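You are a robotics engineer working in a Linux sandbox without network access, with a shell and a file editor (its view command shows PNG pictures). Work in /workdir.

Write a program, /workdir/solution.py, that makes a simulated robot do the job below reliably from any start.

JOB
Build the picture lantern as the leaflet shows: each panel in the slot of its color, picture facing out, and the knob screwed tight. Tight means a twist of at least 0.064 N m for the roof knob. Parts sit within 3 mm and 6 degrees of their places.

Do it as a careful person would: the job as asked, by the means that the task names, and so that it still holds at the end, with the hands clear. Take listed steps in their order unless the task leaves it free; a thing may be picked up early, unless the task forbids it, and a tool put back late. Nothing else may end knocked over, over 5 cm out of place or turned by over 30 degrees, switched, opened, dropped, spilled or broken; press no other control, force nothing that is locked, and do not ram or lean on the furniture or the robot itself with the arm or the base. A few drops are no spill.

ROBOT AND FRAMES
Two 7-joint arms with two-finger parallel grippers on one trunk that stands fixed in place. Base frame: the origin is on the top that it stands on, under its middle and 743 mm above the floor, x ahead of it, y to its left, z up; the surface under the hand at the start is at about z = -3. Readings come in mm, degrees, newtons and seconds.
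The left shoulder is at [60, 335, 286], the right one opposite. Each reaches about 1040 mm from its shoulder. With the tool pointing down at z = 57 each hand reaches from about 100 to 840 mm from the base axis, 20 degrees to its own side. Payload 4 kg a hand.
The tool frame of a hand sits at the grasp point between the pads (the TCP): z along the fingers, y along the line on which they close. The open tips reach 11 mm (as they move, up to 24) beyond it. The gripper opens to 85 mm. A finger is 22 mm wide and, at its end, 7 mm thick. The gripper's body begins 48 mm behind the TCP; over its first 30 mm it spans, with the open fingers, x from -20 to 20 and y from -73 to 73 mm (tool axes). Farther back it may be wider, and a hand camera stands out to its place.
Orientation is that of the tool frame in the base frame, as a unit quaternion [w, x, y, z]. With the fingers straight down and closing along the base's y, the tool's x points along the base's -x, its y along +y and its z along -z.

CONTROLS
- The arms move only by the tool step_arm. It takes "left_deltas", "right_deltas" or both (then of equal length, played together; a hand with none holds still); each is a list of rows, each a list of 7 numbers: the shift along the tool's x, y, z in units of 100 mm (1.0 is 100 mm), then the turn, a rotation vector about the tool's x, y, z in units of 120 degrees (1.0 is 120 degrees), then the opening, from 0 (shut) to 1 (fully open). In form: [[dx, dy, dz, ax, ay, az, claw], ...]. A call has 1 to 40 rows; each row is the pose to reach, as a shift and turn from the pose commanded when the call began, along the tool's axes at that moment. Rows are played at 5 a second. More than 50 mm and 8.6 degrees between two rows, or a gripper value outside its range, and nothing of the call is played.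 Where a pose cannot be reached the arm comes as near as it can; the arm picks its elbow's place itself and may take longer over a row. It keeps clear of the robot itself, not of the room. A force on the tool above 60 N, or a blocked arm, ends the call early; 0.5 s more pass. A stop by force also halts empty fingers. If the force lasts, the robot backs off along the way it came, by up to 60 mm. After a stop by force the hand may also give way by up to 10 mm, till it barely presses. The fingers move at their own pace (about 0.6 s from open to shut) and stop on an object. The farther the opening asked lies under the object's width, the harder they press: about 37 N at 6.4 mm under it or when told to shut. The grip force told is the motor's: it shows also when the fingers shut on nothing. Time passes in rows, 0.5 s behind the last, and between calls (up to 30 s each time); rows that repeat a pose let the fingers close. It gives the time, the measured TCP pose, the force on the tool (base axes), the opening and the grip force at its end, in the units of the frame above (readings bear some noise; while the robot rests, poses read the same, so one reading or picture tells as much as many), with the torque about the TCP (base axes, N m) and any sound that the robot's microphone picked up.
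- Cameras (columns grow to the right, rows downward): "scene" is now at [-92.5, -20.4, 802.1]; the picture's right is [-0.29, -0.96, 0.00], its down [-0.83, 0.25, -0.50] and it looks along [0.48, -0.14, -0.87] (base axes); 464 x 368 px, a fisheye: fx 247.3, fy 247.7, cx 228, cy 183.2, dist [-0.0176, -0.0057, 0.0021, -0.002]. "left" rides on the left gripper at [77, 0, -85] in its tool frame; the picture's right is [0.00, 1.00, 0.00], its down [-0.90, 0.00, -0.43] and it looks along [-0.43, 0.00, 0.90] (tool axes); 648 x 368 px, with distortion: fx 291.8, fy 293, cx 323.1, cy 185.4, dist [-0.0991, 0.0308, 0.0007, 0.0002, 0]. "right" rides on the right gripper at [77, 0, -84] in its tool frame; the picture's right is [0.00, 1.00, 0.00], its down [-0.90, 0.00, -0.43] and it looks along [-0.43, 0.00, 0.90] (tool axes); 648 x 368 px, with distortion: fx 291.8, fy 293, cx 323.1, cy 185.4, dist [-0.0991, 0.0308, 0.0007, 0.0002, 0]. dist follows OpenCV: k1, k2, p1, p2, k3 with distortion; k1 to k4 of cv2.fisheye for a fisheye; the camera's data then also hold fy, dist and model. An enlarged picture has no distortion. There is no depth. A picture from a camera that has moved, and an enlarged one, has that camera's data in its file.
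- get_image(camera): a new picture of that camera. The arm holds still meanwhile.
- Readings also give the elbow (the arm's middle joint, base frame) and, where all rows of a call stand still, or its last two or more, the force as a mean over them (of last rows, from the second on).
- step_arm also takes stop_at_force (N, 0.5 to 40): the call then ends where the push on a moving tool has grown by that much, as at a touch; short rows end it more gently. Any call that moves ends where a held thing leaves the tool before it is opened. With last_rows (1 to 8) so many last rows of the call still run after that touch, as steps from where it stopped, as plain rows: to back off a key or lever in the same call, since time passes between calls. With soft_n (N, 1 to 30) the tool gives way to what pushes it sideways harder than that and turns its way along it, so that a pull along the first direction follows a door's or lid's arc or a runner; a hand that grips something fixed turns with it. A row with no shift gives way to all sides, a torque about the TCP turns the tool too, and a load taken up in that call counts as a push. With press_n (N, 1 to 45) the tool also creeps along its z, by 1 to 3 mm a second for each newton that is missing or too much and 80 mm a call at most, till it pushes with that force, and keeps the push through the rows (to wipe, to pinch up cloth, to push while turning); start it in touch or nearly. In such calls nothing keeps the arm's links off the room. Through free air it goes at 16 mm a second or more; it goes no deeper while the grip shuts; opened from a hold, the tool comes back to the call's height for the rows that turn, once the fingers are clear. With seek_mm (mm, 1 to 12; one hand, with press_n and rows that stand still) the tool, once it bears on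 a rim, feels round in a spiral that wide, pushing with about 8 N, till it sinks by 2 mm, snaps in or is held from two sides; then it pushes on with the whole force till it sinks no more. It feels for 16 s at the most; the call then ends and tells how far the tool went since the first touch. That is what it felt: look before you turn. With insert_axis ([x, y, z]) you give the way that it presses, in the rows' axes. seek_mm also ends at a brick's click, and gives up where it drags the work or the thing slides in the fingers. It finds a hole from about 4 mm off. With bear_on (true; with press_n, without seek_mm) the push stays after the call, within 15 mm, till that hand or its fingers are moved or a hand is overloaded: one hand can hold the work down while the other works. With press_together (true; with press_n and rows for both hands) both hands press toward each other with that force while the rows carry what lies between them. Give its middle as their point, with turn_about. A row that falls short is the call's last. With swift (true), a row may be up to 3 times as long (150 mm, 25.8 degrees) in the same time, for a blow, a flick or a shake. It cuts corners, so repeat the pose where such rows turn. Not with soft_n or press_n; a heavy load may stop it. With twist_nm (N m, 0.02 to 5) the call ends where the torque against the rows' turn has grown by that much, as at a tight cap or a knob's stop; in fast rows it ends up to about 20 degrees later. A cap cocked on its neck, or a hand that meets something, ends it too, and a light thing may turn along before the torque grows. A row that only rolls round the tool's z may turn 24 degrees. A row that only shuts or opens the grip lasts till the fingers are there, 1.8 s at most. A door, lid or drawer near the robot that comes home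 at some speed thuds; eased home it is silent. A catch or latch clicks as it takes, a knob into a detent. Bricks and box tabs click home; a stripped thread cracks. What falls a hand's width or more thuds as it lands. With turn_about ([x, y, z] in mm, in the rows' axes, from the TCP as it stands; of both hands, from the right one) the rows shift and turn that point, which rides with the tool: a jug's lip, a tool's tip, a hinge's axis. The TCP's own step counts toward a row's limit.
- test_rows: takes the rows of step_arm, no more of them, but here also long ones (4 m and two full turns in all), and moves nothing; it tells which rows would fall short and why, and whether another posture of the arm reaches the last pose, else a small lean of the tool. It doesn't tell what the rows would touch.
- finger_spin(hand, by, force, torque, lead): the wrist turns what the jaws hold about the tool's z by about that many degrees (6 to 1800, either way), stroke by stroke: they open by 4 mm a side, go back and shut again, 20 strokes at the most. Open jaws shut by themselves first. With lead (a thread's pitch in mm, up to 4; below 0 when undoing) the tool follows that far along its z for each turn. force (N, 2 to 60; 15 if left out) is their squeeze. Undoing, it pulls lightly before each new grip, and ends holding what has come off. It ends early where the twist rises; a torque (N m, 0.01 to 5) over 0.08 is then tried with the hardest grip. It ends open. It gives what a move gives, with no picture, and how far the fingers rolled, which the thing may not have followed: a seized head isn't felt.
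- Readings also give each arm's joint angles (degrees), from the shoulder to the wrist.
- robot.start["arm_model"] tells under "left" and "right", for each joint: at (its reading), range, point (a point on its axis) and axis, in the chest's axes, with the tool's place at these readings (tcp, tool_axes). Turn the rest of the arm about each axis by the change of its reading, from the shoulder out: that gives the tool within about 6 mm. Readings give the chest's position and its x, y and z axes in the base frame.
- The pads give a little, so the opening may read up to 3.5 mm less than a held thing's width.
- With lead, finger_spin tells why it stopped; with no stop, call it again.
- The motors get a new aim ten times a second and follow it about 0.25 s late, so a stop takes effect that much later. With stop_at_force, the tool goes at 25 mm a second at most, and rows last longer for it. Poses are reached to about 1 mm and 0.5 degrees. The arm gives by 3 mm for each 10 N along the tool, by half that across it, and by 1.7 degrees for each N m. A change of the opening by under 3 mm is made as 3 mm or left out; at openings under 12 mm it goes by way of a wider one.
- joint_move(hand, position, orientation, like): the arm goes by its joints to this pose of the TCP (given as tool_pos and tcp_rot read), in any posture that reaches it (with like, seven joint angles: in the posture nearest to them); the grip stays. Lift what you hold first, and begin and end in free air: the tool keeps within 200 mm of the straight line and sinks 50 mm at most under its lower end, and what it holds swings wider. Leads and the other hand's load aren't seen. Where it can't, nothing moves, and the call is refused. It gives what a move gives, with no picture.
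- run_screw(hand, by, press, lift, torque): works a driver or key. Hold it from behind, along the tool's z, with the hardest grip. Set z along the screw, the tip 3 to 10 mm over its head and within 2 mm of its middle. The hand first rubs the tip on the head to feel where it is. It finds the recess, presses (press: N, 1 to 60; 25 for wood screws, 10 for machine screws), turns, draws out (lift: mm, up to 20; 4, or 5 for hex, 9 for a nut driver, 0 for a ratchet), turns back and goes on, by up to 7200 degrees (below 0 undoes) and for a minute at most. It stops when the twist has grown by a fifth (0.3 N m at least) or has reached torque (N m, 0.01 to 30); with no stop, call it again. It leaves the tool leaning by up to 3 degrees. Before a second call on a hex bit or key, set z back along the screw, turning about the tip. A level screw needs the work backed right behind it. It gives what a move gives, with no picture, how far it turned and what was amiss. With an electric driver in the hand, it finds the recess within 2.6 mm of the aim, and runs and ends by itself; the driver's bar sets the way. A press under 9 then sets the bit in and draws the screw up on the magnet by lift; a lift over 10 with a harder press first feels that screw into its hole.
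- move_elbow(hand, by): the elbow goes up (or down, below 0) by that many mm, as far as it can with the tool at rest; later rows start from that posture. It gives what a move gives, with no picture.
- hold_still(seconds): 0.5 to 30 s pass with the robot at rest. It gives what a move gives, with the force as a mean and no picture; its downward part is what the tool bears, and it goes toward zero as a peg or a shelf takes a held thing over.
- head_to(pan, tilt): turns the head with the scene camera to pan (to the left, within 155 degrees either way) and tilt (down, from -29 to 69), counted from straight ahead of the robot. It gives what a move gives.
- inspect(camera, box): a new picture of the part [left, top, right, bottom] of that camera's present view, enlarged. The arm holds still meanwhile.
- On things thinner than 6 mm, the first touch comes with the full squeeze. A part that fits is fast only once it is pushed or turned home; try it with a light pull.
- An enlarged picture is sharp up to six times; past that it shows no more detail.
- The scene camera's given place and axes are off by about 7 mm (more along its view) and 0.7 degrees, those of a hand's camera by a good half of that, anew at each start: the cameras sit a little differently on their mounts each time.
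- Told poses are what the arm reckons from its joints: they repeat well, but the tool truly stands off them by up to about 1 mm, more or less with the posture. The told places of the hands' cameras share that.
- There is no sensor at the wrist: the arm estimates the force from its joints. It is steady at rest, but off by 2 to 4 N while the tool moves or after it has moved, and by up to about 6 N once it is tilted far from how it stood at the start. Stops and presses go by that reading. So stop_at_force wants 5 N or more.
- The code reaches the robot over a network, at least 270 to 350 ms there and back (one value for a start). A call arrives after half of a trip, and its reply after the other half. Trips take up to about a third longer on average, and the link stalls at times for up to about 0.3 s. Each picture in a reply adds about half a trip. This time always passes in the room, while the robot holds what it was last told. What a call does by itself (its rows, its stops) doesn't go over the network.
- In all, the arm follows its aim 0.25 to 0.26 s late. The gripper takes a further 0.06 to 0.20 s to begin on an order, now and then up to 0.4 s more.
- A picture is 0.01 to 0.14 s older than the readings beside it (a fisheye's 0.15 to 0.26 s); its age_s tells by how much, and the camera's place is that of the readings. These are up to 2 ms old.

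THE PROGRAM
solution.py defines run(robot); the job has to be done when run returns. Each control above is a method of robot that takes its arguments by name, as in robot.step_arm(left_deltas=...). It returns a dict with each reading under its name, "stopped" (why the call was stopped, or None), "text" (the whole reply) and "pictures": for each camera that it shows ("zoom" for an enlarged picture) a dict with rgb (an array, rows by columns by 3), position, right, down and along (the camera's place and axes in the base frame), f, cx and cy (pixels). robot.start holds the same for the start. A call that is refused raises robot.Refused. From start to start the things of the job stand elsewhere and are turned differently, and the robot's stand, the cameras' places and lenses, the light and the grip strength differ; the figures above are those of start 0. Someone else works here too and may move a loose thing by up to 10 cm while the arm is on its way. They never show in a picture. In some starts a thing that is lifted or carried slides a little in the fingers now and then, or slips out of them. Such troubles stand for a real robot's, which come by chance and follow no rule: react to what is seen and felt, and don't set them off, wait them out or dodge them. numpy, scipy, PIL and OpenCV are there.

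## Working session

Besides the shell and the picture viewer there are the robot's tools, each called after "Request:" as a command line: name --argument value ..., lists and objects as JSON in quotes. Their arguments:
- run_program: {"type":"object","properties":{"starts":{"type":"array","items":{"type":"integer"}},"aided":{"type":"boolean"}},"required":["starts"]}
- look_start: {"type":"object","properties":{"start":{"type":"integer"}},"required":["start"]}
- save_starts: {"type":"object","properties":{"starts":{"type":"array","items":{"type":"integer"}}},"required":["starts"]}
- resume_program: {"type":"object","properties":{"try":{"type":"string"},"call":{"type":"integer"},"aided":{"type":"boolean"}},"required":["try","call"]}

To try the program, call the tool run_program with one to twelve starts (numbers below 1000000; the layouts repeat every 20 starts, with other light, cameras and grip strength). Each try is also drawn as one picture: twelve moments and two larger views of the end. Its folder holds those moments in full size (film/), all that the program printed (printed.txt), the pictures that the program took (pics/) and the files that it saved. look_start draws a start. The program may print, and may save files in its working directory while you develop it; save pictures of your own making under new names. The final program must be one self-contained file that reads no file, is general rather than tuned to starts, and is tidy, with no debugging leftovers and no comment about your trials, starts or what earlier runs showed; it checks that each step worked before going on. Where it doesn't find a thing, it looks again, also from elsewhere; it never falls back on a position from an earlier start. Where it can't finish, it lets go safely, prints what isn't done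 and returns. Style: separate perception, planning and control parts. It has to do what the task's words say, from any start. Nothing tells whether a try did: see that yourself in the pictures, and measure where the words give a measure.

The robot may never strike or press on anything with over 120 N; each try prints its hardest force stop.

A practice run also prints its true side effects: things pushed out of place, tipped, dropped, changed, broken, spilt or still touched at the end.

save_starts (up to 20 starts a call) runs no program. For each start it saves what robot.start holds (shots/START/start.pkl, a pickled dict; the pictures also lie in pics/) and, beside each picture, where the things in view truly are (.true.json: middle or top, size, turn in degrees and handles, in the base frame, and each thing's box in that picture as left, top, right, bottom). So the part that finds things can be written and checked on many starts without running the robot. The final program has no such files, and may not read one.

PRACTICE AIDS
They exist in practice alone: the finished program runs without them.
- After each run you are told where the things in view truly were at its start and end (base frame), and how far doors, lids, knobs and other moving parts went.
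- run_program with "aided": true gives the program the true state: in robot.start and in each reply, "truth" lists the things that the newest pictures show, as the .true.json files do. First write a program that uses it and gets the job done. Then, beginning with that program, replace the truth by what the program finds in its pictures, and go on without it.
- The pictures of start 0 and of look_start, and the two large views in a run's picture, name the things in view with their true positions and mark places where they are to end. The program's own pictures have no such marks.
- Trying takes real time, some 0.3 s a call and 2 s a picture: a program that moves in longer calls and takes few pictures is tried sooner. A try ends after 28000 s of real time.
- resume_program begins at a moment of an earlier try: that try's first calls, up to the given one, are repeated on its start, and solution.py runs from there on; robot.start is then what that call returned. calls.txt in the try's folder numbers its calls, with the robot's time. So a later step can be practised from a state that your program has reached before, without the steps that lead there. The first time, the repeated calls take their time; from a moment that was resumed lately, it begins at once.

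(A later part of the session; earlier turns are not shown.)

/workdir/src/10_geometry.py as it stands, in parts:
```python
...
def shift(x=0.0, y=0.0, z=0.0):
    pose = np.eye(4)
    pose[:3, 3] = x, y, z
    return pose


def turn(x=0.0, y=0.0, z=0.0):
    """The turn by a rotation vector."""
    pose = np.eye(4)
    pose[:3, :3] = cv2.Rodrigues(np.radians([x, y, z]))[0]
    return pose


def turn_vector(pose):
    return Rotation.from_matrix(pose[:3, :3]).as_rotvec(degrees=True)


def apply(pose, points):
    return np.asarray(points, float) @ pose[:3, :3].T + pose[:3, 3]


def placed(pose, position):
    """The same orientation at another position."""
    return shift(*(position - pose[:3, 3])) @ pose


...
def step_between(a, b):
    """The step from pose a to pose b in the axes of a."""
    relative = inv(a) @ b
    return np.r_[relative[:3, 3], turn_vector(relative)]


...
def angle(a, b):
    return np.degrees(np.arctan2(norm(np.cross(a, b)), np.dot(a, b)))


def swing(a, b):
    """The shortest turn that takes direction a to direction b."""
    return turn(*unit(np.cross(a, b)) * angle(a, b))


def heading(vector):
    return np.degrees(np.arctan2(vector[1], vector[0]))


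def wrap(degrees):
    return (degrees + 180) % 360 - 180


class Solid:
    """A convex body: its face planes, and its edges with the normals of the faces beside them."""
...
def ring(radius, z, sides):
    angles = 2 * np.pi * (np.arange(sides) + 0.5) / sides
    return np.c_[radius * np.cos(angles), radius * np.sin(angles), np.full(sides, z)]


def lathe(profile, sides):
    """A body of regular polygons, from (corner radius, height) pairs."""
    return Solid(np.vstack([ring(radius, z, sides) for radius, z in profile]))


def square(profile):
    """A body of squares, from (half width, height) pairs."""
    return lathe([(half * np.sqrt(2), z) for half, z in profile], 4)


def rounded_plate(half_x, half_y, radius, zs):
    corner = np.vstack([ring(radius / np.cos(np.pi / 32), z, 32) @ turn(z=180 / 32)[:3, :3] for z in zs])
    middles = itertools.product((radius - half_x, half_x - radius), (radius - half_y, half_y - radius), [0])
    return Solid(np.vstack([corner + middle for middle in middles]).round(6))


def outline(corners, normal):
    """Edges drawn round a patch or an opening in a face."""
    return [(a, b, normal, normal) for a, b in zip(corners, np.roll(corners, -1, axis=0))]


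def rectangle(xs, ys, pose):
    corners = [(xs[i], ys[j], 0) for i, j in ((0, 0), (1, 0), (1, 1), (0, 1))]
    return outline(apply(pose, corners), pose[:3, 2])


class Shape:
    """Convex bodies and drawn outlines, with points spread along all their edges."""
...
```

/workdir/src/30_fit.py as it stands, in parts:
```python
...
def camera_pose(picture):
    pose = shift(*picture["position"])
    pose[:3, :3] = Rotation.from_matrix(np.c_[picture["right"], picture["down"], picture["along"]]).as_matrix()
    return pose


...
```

View /workdir/dev/v.png

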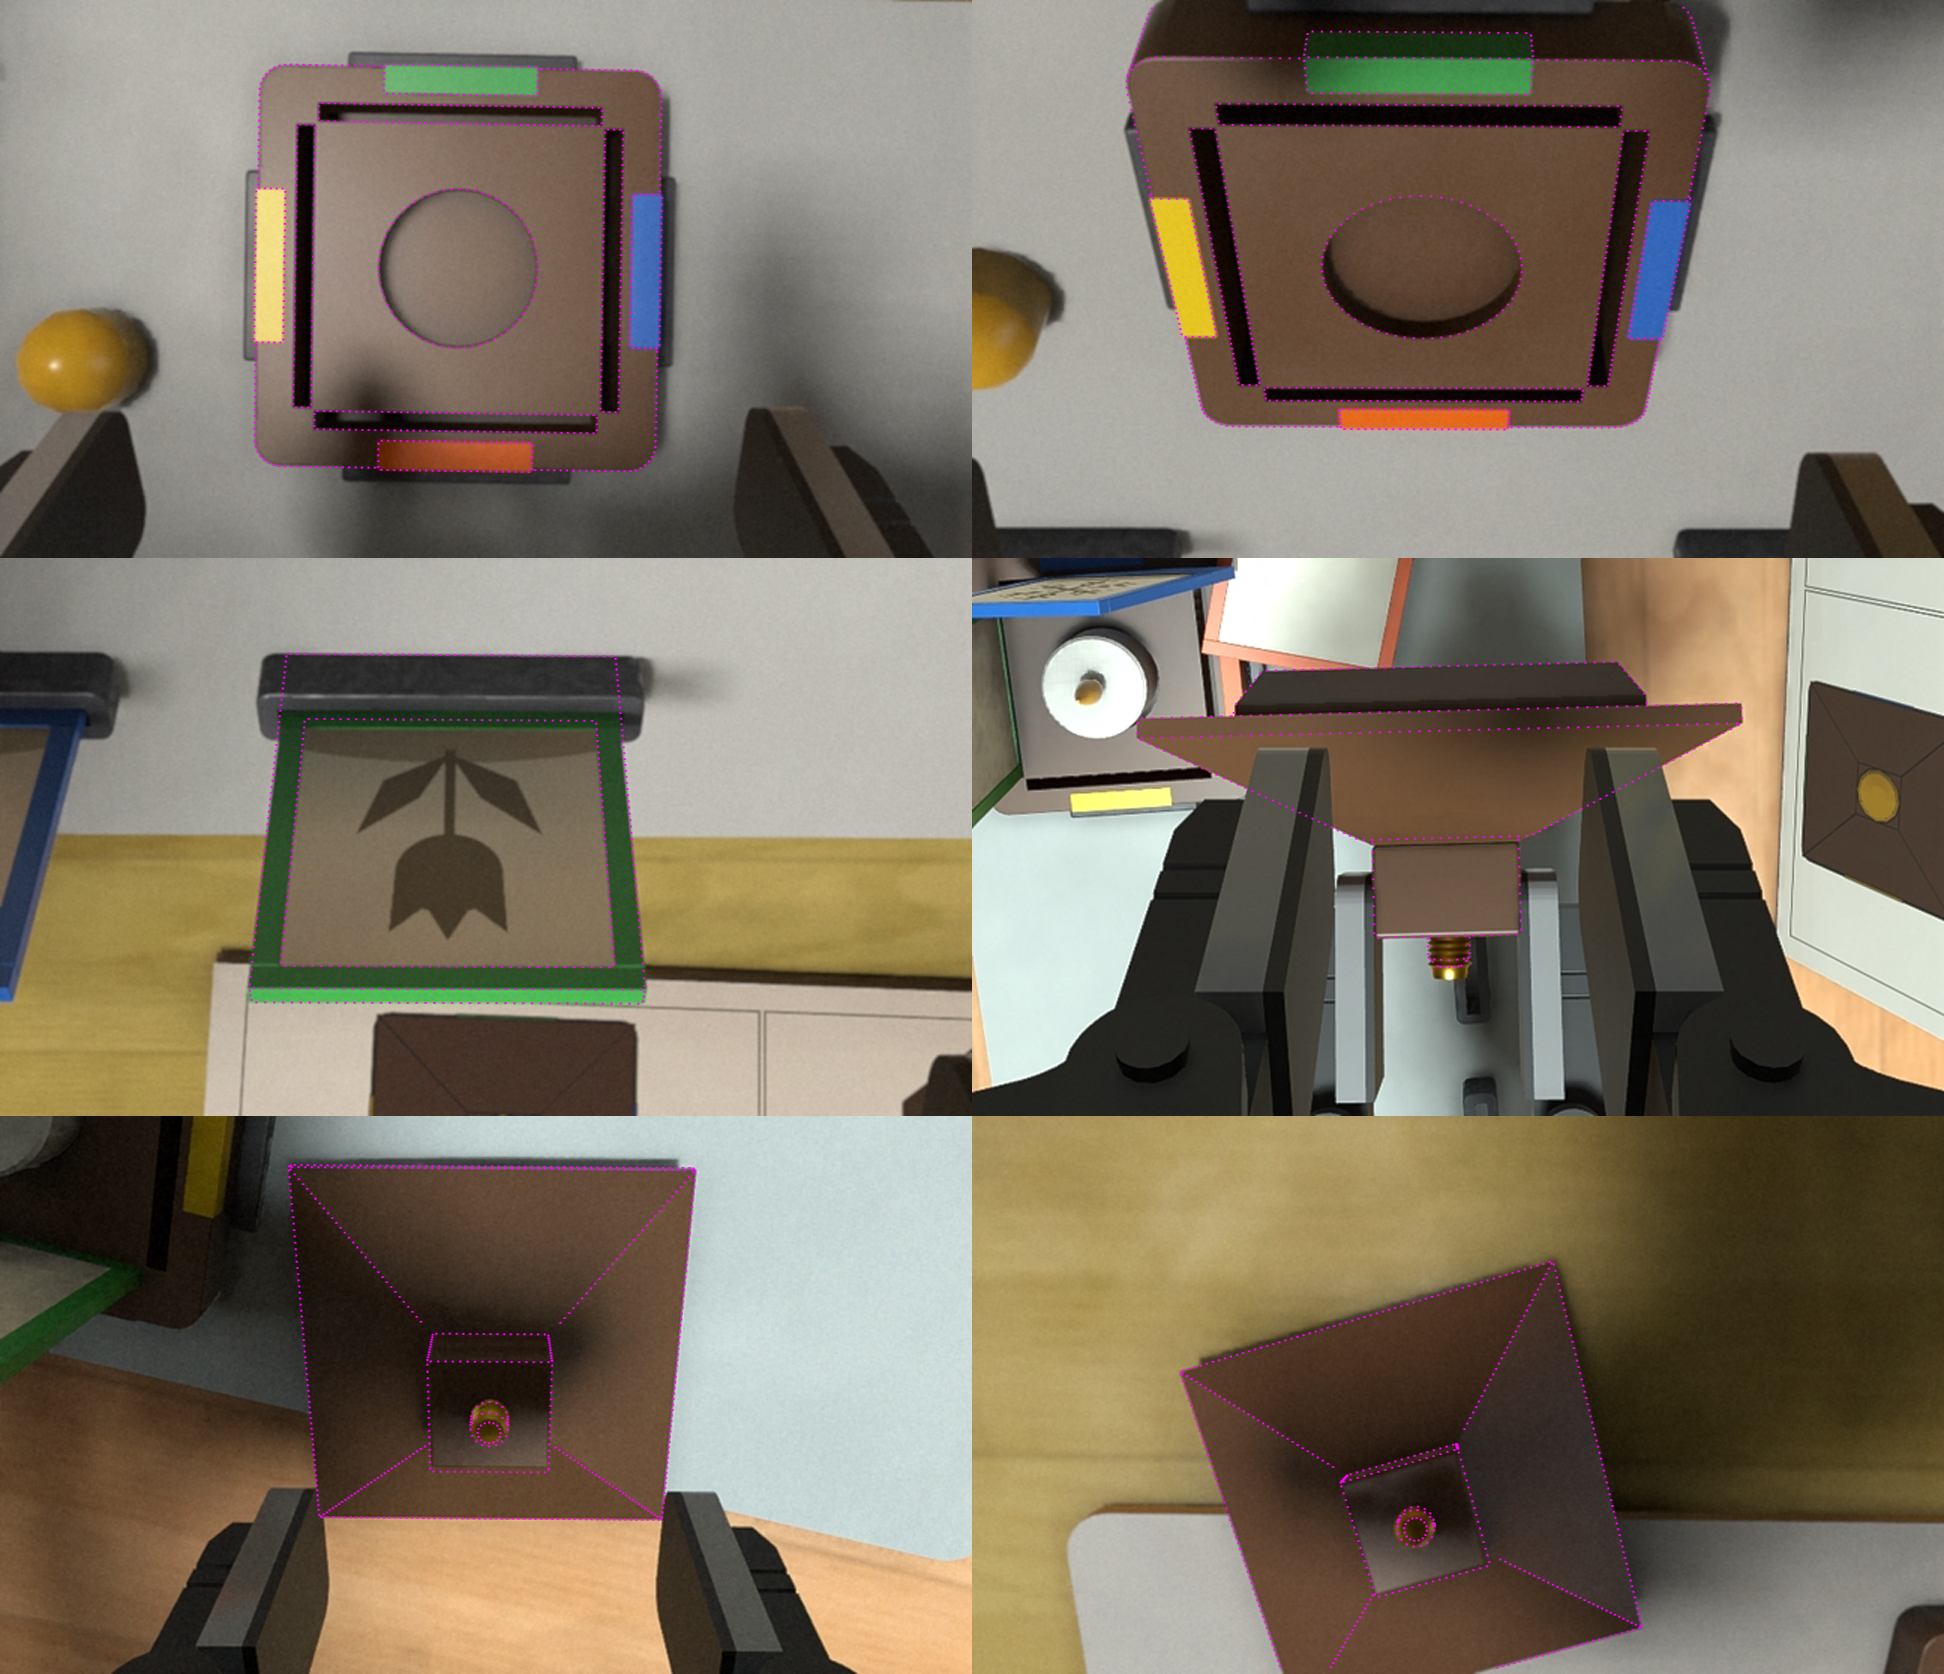

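View /workdir/dev/v2.png

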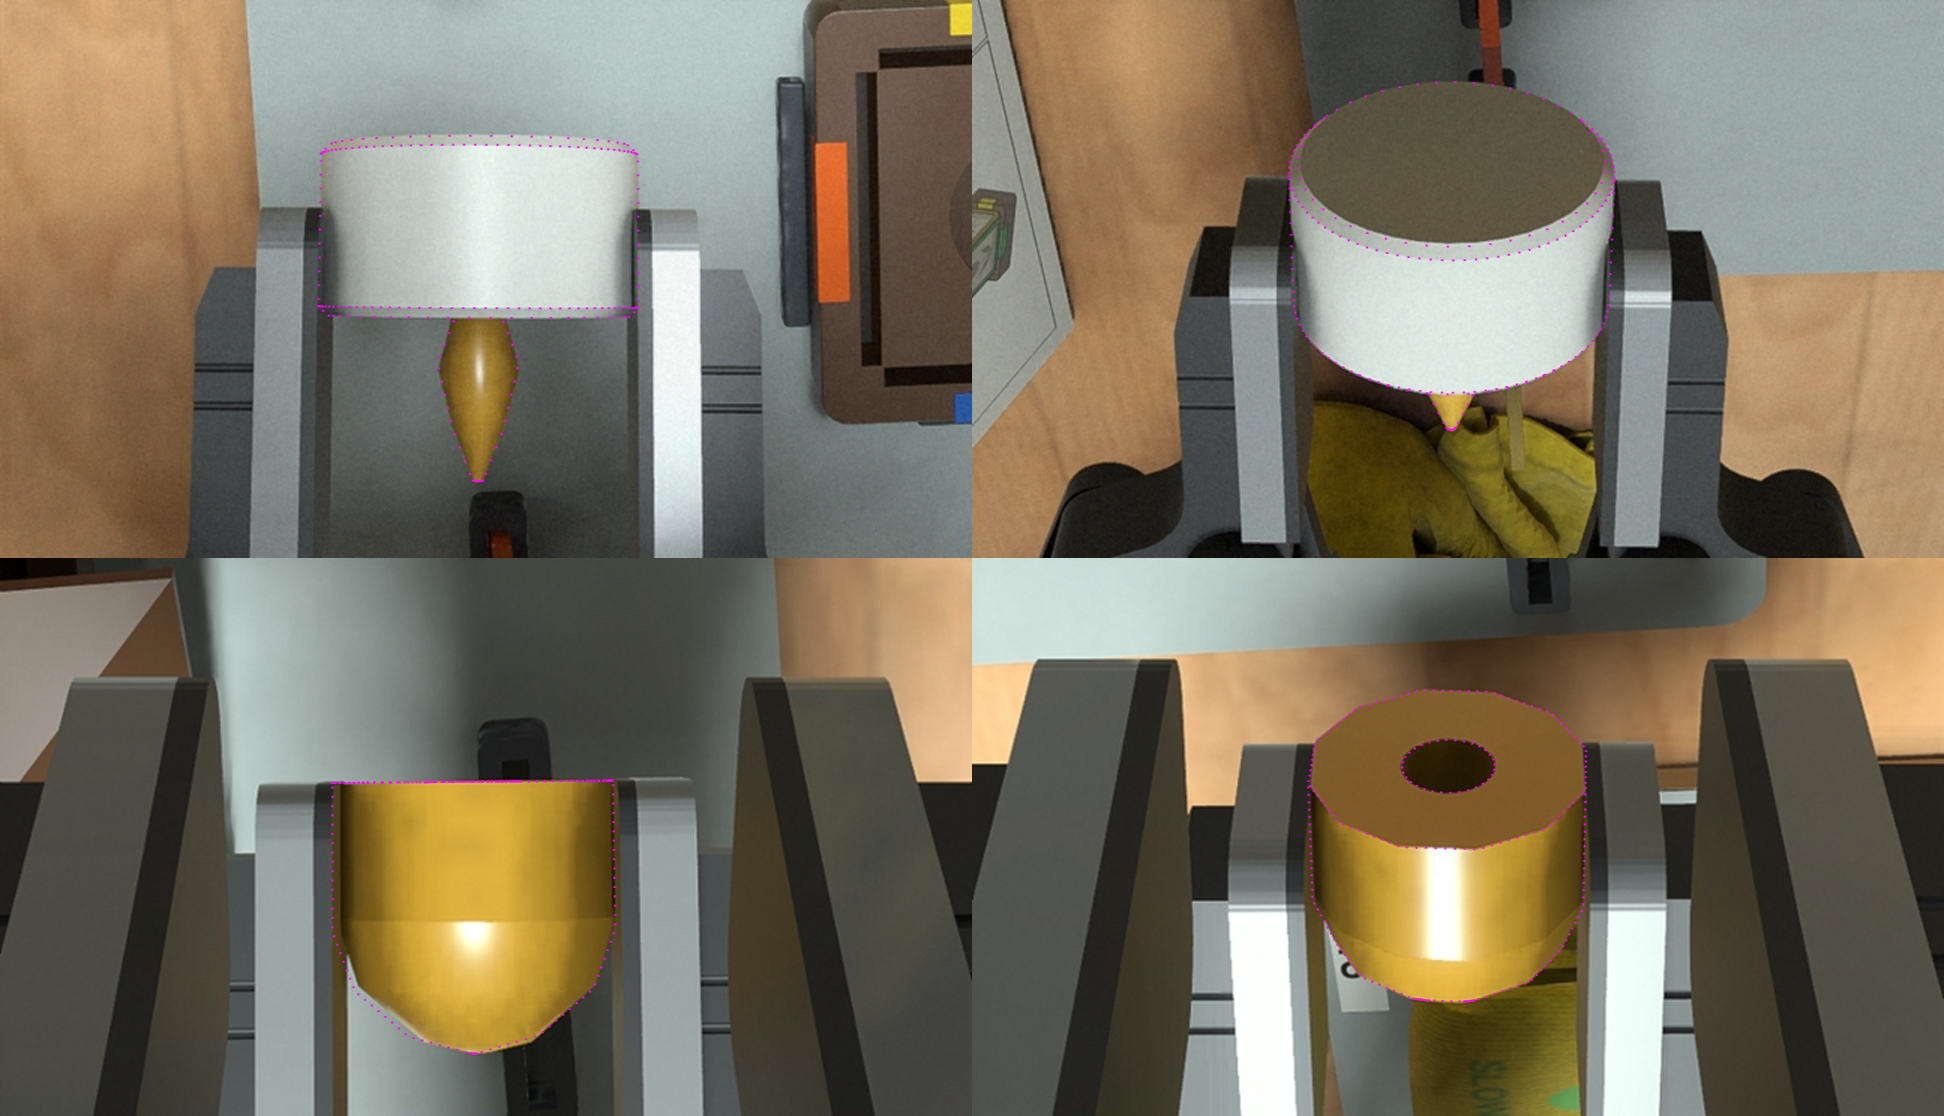

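```bash
cd /workdir; cat > src/20_models.py <<'EOF'


# ======================================================================================
# Models: the kit and the robot
# ======================================================================================
# Every part has its origin in the middle of its foot and z up. A panel's picture faces its +x.
# The board carries the base; in their common frame x points from the base to the racks.

BASE_TOP = 18.0
SIDES = [turn(z=90 * k) for k in range(4)]
BASE = Shape(
    [rounded_plate(47, 47, 6.4, (0, BASE_TOP))] + [box((40.6, 47.4), (-18, 18), (11, 18.3), side) for side in SIDES],
    outline(ring(18.6, BASE_TOP, 64), UP)
    + [edge for side in SIDES for edge in rectangle((33.85, 38.2), (-33.2, 33.2), side @ shift(z=BASE_TOP))])
JIG = Shape([box((47.5, 52.5), (-28, 28), (0, 6), side) for side in SIDES], spacing=4)
RACK = Shape([box((-7, 7), (-38, 38), (0, 12))], rectangle((-2.7, 2.7), (-33.7, 33.7), shift(z=12)))
RACKS = [shift(120, y) for y in (-210, -105, 105, 210)]
BOARD = Shape([box((-70, 170), (-270, 270), (-8, 0))], spacing=8)
PANEL = Shape([box((-2, 2), (-33, 33), (0, 80))],
              [edge for side in SIDES[::2] for edge in rectangle((-75, -20), (-28, 28), side @ shift(2) @ turn(y=90))])
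LIGHT = Shape([lathe([(17, 0), (18, 1), (18, 18), (17, 19)], 48),
               lathe([(2.6, 19), (4.6, 24), (2.9, 31.2), (0.6, 37)], 16)])
ROOF = Shape([square([(29.5, 0), (33.5, 6), (33.5, 8)]), square([(46, 8), (46, 11), (14, 29)]),
              square([(13, 29), (13, 45)]), lathe([(3.9, 45), (3.9, 51.5), (2.5, 53)], 16)])
KNOB = Shape([lathe([(13, 0), (13, 12), (11.5, 18), (5.5, 23), (0.3, 24)], 12)],
             outline(ring(4.3, 0, 16), -UP), spacing=0.8)

DOWN = turn(y=180)
HANDS = {"left": 1, "right": -1}


def finger_reach(opening):
    """How far the finger tips stand out beyond the TCP."""
    return float(np.interp(opening, [12, 25, 35, 47, 64, 75, 85], [24.6, 24.3, 23.5, 22.0, 18.3, 15.2, 11.5]))


@lru_cache(maxsize=None)
def gripper(opening):
    """The hand in its tool frame, at an opening in whole mm."""
    half, tip = opening / 2, finger_reach(opening)
    solids = [box((-20, 20), (-40, 40), (-85, -48)), box((-54, 96), (-24, 24), (-135, -74)),
              lathe([(46, -150), (46, -78)], 8)]
    for side in SIDES[::2]:
        links = [(x, y, z) for x in (-20, 20) for y, z in ((half + 1, tip - 40), (half + 24, tip - 40),
                                                             (half + 31, tip - 50), (5, -80), (66, -80), (66, -62))]
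        solids += [box((-11, 11), (half, half + 7.5), (tip - 40, tip), side),
                   box((-8, 8), (half + 7, half + 15), (tip - 42, tip - 7), side), Solid(apply(side, links))]
    return Shape(solids, spacing=4)
EOF
cat > src/60_reach.py <<'EOF'


# ======================================================================================
# Planning
# ======================================================================================

def lean(tool):
    """The tool's angle from pointing straight down."""
    return angle(tool[:3, 2], -UP)


class ArmModel:
    """Closed-form kinematics of an arm that keeps its elbow up."""

    def __init__(self, start, side):
        model = start["arm_model"][side]
        joints = np.array(model["point"])
        self.mirror = HANDS[side]
        self.shoulder = joints[1] + start["chest position"]
        self.upper, self.fore = norm(joints[3] - joints[1]), norm(joints[5] - joints[3])
        self.hand = norm(model["tcp"] - joints[5])

    def wrist(self, tool):
        return tool[:3, 3] - self.hand * tool[:3, 2]

    def posture(self, tool):
        """The elbow's place and the seven joint angles."""
        reach = self.wrist(tool) - self.shoulder
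        span = np.clip(norm(reach), self.upper - self.fore + 1, self.upper + self.fore - 1)
        bend = np.degrees(np.arccos((span**2 - self.upper**2 - self.fore**2) / (2 * self.upper * self.fore)))
        rise = np.degrees(np.arccos((span**2 + self.upper**2 - self.fore**2) / (2 * self.upper * span)))
        bearing, pitch = heading(reach), angle(reach, UP) - rise
        upper = turn(z=bearing) @ turn(y=pitch)
        hand = (upper @ turn(y=bend)).T @ placed(tool, np.zeros(3))
        swivel = wrap(2 * heading(hand[:3, 2])) / 2
        flex = angle(hand[:3, 2], UP) * np.sign(hand[0, 2])
        roll = heading((turn(y=-flex) @ turn(z=-swivel) @ hand)[:3, 0])
        angles = np.array([-self.mirror * bearing, pitch, 0, bend, self.mirror * swivel, flex, self.mirror * roll])
        return self.shoulder + self.upper * upper[:3, 2], angles

    def strain(self, tool):
        """A cost that grows towards the joints' limits and is infinite out of reach."""
        _, (_, _, _, bend, swivel, flex, roll) = self.posture(tool)
        twist = wrap(swivel + roll)
        roll = twist - swivel * min(1, abs(flex) / 30)
        room = np.array([(143.5 - bend) / 6, (bend - 18) / 25, (112 - abs(flex)) / 20,
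                         (168 - max(abs(roll), abs(twist))) / 50])
        return np.inf if room.min() < 0 else (np.maximum(0, 1 - room) ** 2).sum() + 0.1 * (twist / 180) ** 2

    def axis(self, tool):
        """Points along the arm, from the shoulder to the gripper."""
        joints = [self.shoulder, self.posture(tool)[0], self.wrist(tool), apply(tool, [0, 0, -130])]
        return np.vstack([np.linspace(a, b, 9) for a, b in zip(joints, joints[1:])])

    def arc(self, start, end, count):
        """Poses from start to end; the wrist swings round the shoulder and rolls the way that it is free to."""
        def describe(tool):
            reach = self.wrist(tool) - self.shoulder
            tilt = swing(-UP, tool[:3, 2])
            roll = wrap(heading((tilt.T @ tool)[:3, 0]) - heading(reach))
            return [norm(reach[:2]), heading(reach), tool[2, 3], roll, *turn_vector(tilt)]

        poses = []
        for radius, bearing, height, roll, *tilt in np.linspace(describe(start), describe(end), count):
            tool = turn(*tilt) @ turn(z=bearing + roll + 180) @ DOWN
            x, y, _ = self.shoulder + radius * turn(z=bearing)[:3, 0] + self.hand * tool[:3, 2]
            poses.append(shift(x, y, height) @ tool)
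        return poses


def looking_at(point, azimuth, elevation, distance, mount):
    """The tool pose whose camera, on the given mount, looks at a point from that side."""
    camera = shift(*point) @ turn(z=azimuth - 90) @ turn(x=90 + elevation) @ shift(z=-distance)
    return camera @ inv(mount)
EOF
cat > dev/survey.py <<'EOF'
import pickle
def tool_of(o,h):
    w,x,y,z=o[h+'_tcp_rot']; T=shift(*o[h+'_tool_pos']); T[:3,:3]=Rotation.from_quat([x,y,z,w]).as_matrix(); return T
def run(robot):
    st=robot.start; T={t['name']:t for t in st['truth']}; log=[]
    mounts={h:inv(tool_of(st,h))@camera_pose(st['pictures'][h]) for h in HANDS}; aim={h:tool_of(st,h) for h in HANDS}
    arms={h:ArmModel(st,h) for h in HANDS}; cam={'scene':None}
    def go(h,tgt):
        d,a=gap(aim[h],tgt); n=int(max(d/30,a/6))+3
        while True:
            ps=arms[h].arc(aim[h],tgt,n)
            g=np.array([gap(a,b) for a,b in zip(ps,ps[1:])]).max(0)
            if g[0]<48 and g[1]<8.2: break
            n+=3
        ps=ps[1:]
        while ps:
            ch,ps=ps[:18],ps[18:]
            o=robot.step_arm(**{h+'_deltas':[[float(x) for x in step_between(aim[h],p)/([100]*3+[120]*3)]+[1.0] for p in ch]}); aim[h]=ch[-1]
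        e=gap(tool_of(o,h),tgt)
        print(h,tgt[:3,3].round(),'err',np.round(e,1),'strain',round(arms[h].strain(tgt),2),arms[h].posture(tgt)[1].round(),o[h+'_joint angles'],o['stopped'])
        if e[0]>2 or e[1]>1: aim[h]=tool_of(o,h)
    def look(c,P,r,tag):
        k=st['pictures'][c]; H,W=k['rgb'].shape[:2]
        pose=cam['scene'] if c=='scene' else aim[c]@mounts[c]
        if P is None: box=[0,0,W,H]
        else:
            l=apply(inv(pose),P); 
            if l[2]<30: return
            x=l[:2]/l[2]; q=norm(x)+1e-9
            d=np.arctan(q)/q if c=='scene' else 1-0.1*q*q+0.03*q**4
            u,v=np.array([k['cx'],k['cy']])+k['f']*x*d
            if not(10<u<W-10 and 10<v<H-10): return
            asp=1 if c=='scene' else 648/372
            hh=max(W/12/asp,r*k['f']/l[2]*(d if c=='scene' else 1)); box=[int(max(0,u-hh*asp)),int(max(0,v-hh)),int(min(W,u+hh*asp)),int(min(H,v+hh))]
        o=robot.inspect(camera=c,box=box); log.append(dict(cam=c,tag=tag,pic=o['pictures']['zoom'],truth=o['truth'],box=box,tools={h:aim[h] for h in HANDS}))
        for t in o['truth']: T[t['name']]=t
        if len(log)==1: print(o.keys())
    for h,s in HANDS.items():
        go(h,placed(aim[h],np.r_[aim[h][:2,3],max(330,aim[h][2,3])])); go(h,shift(360,s*450,330)@turn(z=180)@DOWN)
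    robot.head_to(pan=0,tilt=66); o=robot.get_image(camera='scene'); cam['scene']=camera_pose(o['pictures']['scene'])
    for t in o['truth']: T[t['name']]=t
    look('scene',[250,0,0],520,'wide')
    for y in (230,-230): look('scene',[230,y,0],270,'tile')
    B=np.array(T['lantern base']['centre'])+[0,0,9]
    look('scene',B,100,'lantern base')
    loose=['battery tea light','lantern roof','roof knob']
    for n in loose:
        if n in T: look('scene',T[n]['centre'],100,n)
    for h,s in HANDS.items():
        az=heading(B-arms[h].shoulder)
        for r in (-s*100,0,s*100):
            go(h,shift(*B)@shift(z=150)@turn(z=az+180+r)@DOWN); look(h,B,72,'cal')
        go(h,looking_at(B,az,100,260,mounts[h])); look(h,B,72,'cal')
        go(h,looking_at(B,s*45,42,380,mounts[h])); look(h,B,62,'cal'); look(h,None,0,'wide')
        for n in loose+['tulip panel','sun panel','leaf panel','snowflake panel']:
            if n in T: look(h,T[n]['centre'],65 if n[-4:] in('roof','anel') else 40,n)
    if abs(B[0]-282)<1:
        go('right',shift(360,-450,330)@turn(z=180)@DOWN); go('left',shift(380,200,150)@turn(z=180)@DOWN)
        go('right',looking_at([380,200,260],-90,0,400,mounts['right'])); look('right',None,0,'grip')
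        go('left',shift(380,200,150)@turn(z=90)@DOWN); look('right',None,0,'grip')
    pickle.dump(dict(log=log,mounts=mounts,start={k:v for k,v in st.items()}),open('survey.pkl','wb'))
EOF
cat src/*.py dev/survey.py > solution.py; cd dev; python3 -c "
from dv import *
st=pickle.load(open('../shots/0/start.pkl','rb'))
for h in HANDS:
    a=ArmModel(st,h); print(a.upper,a.fore,a.hand)
    print(a.posture(shift(300,220,150)@turn(z=135)@DOWN)[1], a.posture(shift(350,-420,300)@turn(z=180)@DOWN)[1],a.posture(shift(230,230,330)@turn(z=225)@DOWN@turn(y=-50))[1])
    t=shift(*st[h+'_tool_pos'])@DOWN; m=inv(t)@camera_pose(st['pictures'][h]); print(looking_at([0,0,0],180,64.4,100,m))
"
```

```text
420.84265468224584 314.39066461967343 309.50027463638867
[  25.71    8.93    0.    131.45    0.     39.63 -160.71] [ 69.03  65.61   0.     6.04   0.   108.35 110.97] [-10.48  10.77   0.   112.05 -26.2  100.49 151.03]
[[-1.   -0.    0.   33.59]
 [-0.    1.    0.   -0.27]
 [-0.    0.   -1.    6.08]
 [ 0.    0.    0.    1.  ]]
420.8214466968146 314.40079516438885 309.50016155084637
[66.48 47.64  0.   62.83 -0.   69.53 68.52] [ -16.21    0.64    0.    107.37   -0.     71.99 -163.79] [ 65.16  70.67   0.     6.04 -29.84 147.95 140.79]
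[[-1.    0.    0.   35.38]
 [ 0.    1.   -0.    0.58]
 [-0.   -0.   -1.    5.27]
 [ 0.    0.    0.    1.  ]]
```

Request:
run_program --starts '[2]' --aided true

```text
start 2: the program ran to its end; ended at 113 s after 60 calls; force stops 0; side effects: none; picture: runs/007_start2/film.png
truly, at the start (base frame, mm): tulip panel middle [406.0, -70.0, 47.0], turned -87.0 degrees; sun panel middle [389.0, 244.0, 47.0], turned -87.0 degrees; leaf panel middle [394.0, 139.0, 47.0], turned -87.0 degrees; snowflake panel middle [412.0, -175.0, 47.0], turned -87.0 degrees; battery tea light middle [238.0, 146.0, 26.0], turned -141.0 degrees; lantern roof middle [251.0, -90.0, 34.0], turned 17.0 degrees; roof knob middle [317.0, -238.0, 19.0], turned 171.0 degrees; folded yellow t-shirt middle [503.0, -402.0, 38.0], turned -86.0 degrees; folded yellow t-shirt middle [514.0, -409.0, 17.0], turned -88.0 degrees; shirts board middle [502.0, -405.0, 3.0], turned -87.0 degrees; lantern leaflet middle [618.0, 126.0, 132.0], turned -90.0 degrees; lantern board middle [332.0, 31.0, 9.0], turned -87.0 degrees; lantern base middle [282.0, 28.0, 16.0], turned -87.0 degrees; yellow t-shirt middle [437.0, 474.0, 33.0], its own corners (two of the hem, then the upper outer ends) [[447.0, 409.0, 1.0], [440.0, 457.0, 1.0], [534.0, 514.0, 0.0], [367.0, 416.0, 0.0]], the middle of its top edge [446.0, 553.0, 1.0], 19% lying open
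truly, at the end (base frame, mm): tulip panel middle [406.0, -70.0, 47.0], turned -87.0 degrees; sun panel middle [389.0, 244.0, 47.0], turned -87.0 degrees; leaf panel middle [394.0, 139.0, 47.0], turned -87.0 degrees; snowflake panel middle [412.0, -175.0, 47.0], turned -87.0 degrees; battery tea light middle [238.0, 146.0, 26.0], turned -141.0 degrees; lantern roof middle [251.0, -90.0, 34.0], turned 17.0 degrees; roof knob middle [317.0, -238.0, 19.0], turned 171.0 degrees; lantern board middle [332.0, 31.0, 9.0], turned -87.0 degrees; lantern base middle [282.0, 28.0, 16.0], turned -87.0 degrees; lantern leaflet middle [618.0, 126.0, 132.0], turned -90.0 degrees; yellow t-shirt middle [437.0, 474.0, 33.0], its own corners (two of the hem, then the upper outer ends) [[447.0, 409.0, 1.0], [440.0, 457.0, 1.0], [534.0, 514.0, 0.0], [367.0, 416.0, 0.0]], the middle of its top edge [446.0, 553.0, 1.0], 19% lying open; folded yellow t-shirt middle [503.0, -402.0, 38.0], turned -86.0 degrees; folded yellow t-shirt middle [514.0, -409.0, 17.0], turned -88.0 degrees; shirts board middle [502.0, -405.0, 3.0], turned -87.0 degrees
.3, 92.0, 18.2, 82.5, 142.5] None
left [360. 450. 330.] err [0.3 0.3] strain 0.75 [ -21.    2.    0.  100.    0.   78. -159.] [-50.8, 3.4, -30.2, 99.2, 1.6, 77.8, 20.1] None
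right [ 501. -212.  330.] err [0.3 0.1] strain 0.0 [ 16.  21.   0.  77.  -0.  83. -16.] [-16.7, 28.5, -53.2, 76.1, 22.5, 86.2, 145.5] None
right [ 360. -450.  330.] err [0.7 0.3] strain 0.76 [ -21.    2.    0.  100.   -0.   78. -159.] [-36.3, 2.7, -14.8, 99.7, 0.6, 77.6, 21.2] None
dict_keys(['stopped', 'text', '1.13 times; it has an f, cx and cy of its own', 'truth', 'pictures'])
left [282.  28. 175.] err [0.8 0.4] strain 0.02 [ 54.  19.   0. 110.   0.  51. -80.] [9.3, 34.4, -65.9, 109.6, 36.2, 60.6, 63.2] None
left [282.  28. 175.] err [0.7 0.2] strain inf [  54.   19.    0.  110.    0.   51. -180.] [25.6, 23.0, -37.3, 110.2, 17.4, 52.4, -17.9] None
left [282.  28. 175.] err [0.5 0.3] strain 0.02 [ 54.  19.   0. 110.  -0.  51.  80.] [43.1, 19.0, -13.3, 111.1, 5.4, 50.3, -105.5] None
left [247.  75. 168.] err [14.2 15.8] strain inf [ 53.   2.   0. 154.   2. -11. 178.] [-19.0, 18.8, -86.1, 144.8, 84.1, 23.0, -100.2] None
left [408. 155. 231.] err [0.6 0.4] strain 0.1 [ 12.  24.   0.  95. -20.  74. 130.] [-30.9, 47.8, -79.0, 94.7, 24.8, 75.3, -94.8] None
right [282.  28. 175.] err [0.9 0.3] strain 0.02 [ 58.  24.   0. 102.   0.  54. -80.] [22.4, 34.4, -54.1, 101.7, 31.5, 60.5, 70.6] None
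right [282.  28. 175.] err [0.7 0.1] strain inf [ 58.  24.   0. 102.  -0.  54. 180.] [38.1, 26.6, -28.1, 102.0, 14.7, 55.1, -13.9] None
right [282.  28. 175.] err [0.8 0.2] strain 0.02 [ 58.  24.   0. 102.  -0.  54.  80.] [55.9, 23.5, -2.8, 103.0, 1.2, 53.4, -100.9] None
right [251. -23. 166.] err [3.2 2.7] strain inf [  58.    7.    0.  147.   -0.  -10. -180.] [-4.6, 32.5, -85.7, 145.2, 102.3, 39.3, -105.1] None
right [407. -98. 231.] err [1.4 0.2] strain 0.05 [ 20.  26.   0.  93. -21.  73. 124.] [-22.3, 49.7, -79.5, 91.8, 27.3, 75.0, -102.7] None
right [ 360. -450.  330.] err [2.1 0.2] strain 0.76 [ -21.    2.    0.  100.   -0.   78. -159.] [-78.2, 46.8, -113.5, 98.4, 42.8, 100.8, -34.5] None
left [380. 200. 150.] err [0.6 0.2] strain 0.7 [ 23.  18.   0. 118.   0.  44. 157.] [-28.5, 45.4, -81.2, 117.1, 50.9, 65.3, -76.3] None
right [379. -90. 294.] err [1.9 0.1] strain 0.26 [ -6.  19.   0. 125. -70.  73. 143.] [-57.9, 56.7, -88.5, 123.7, -8.6, 28.1, -98.1] None
left [380. 200. 150.] err [0.5 0.4] strain 0.04 [  23.   18.    0.  118.    0.   44. -113.] [-27.9, 62.6, -98.2, 117.3, 62.3, 84.1, 0.0] None
```

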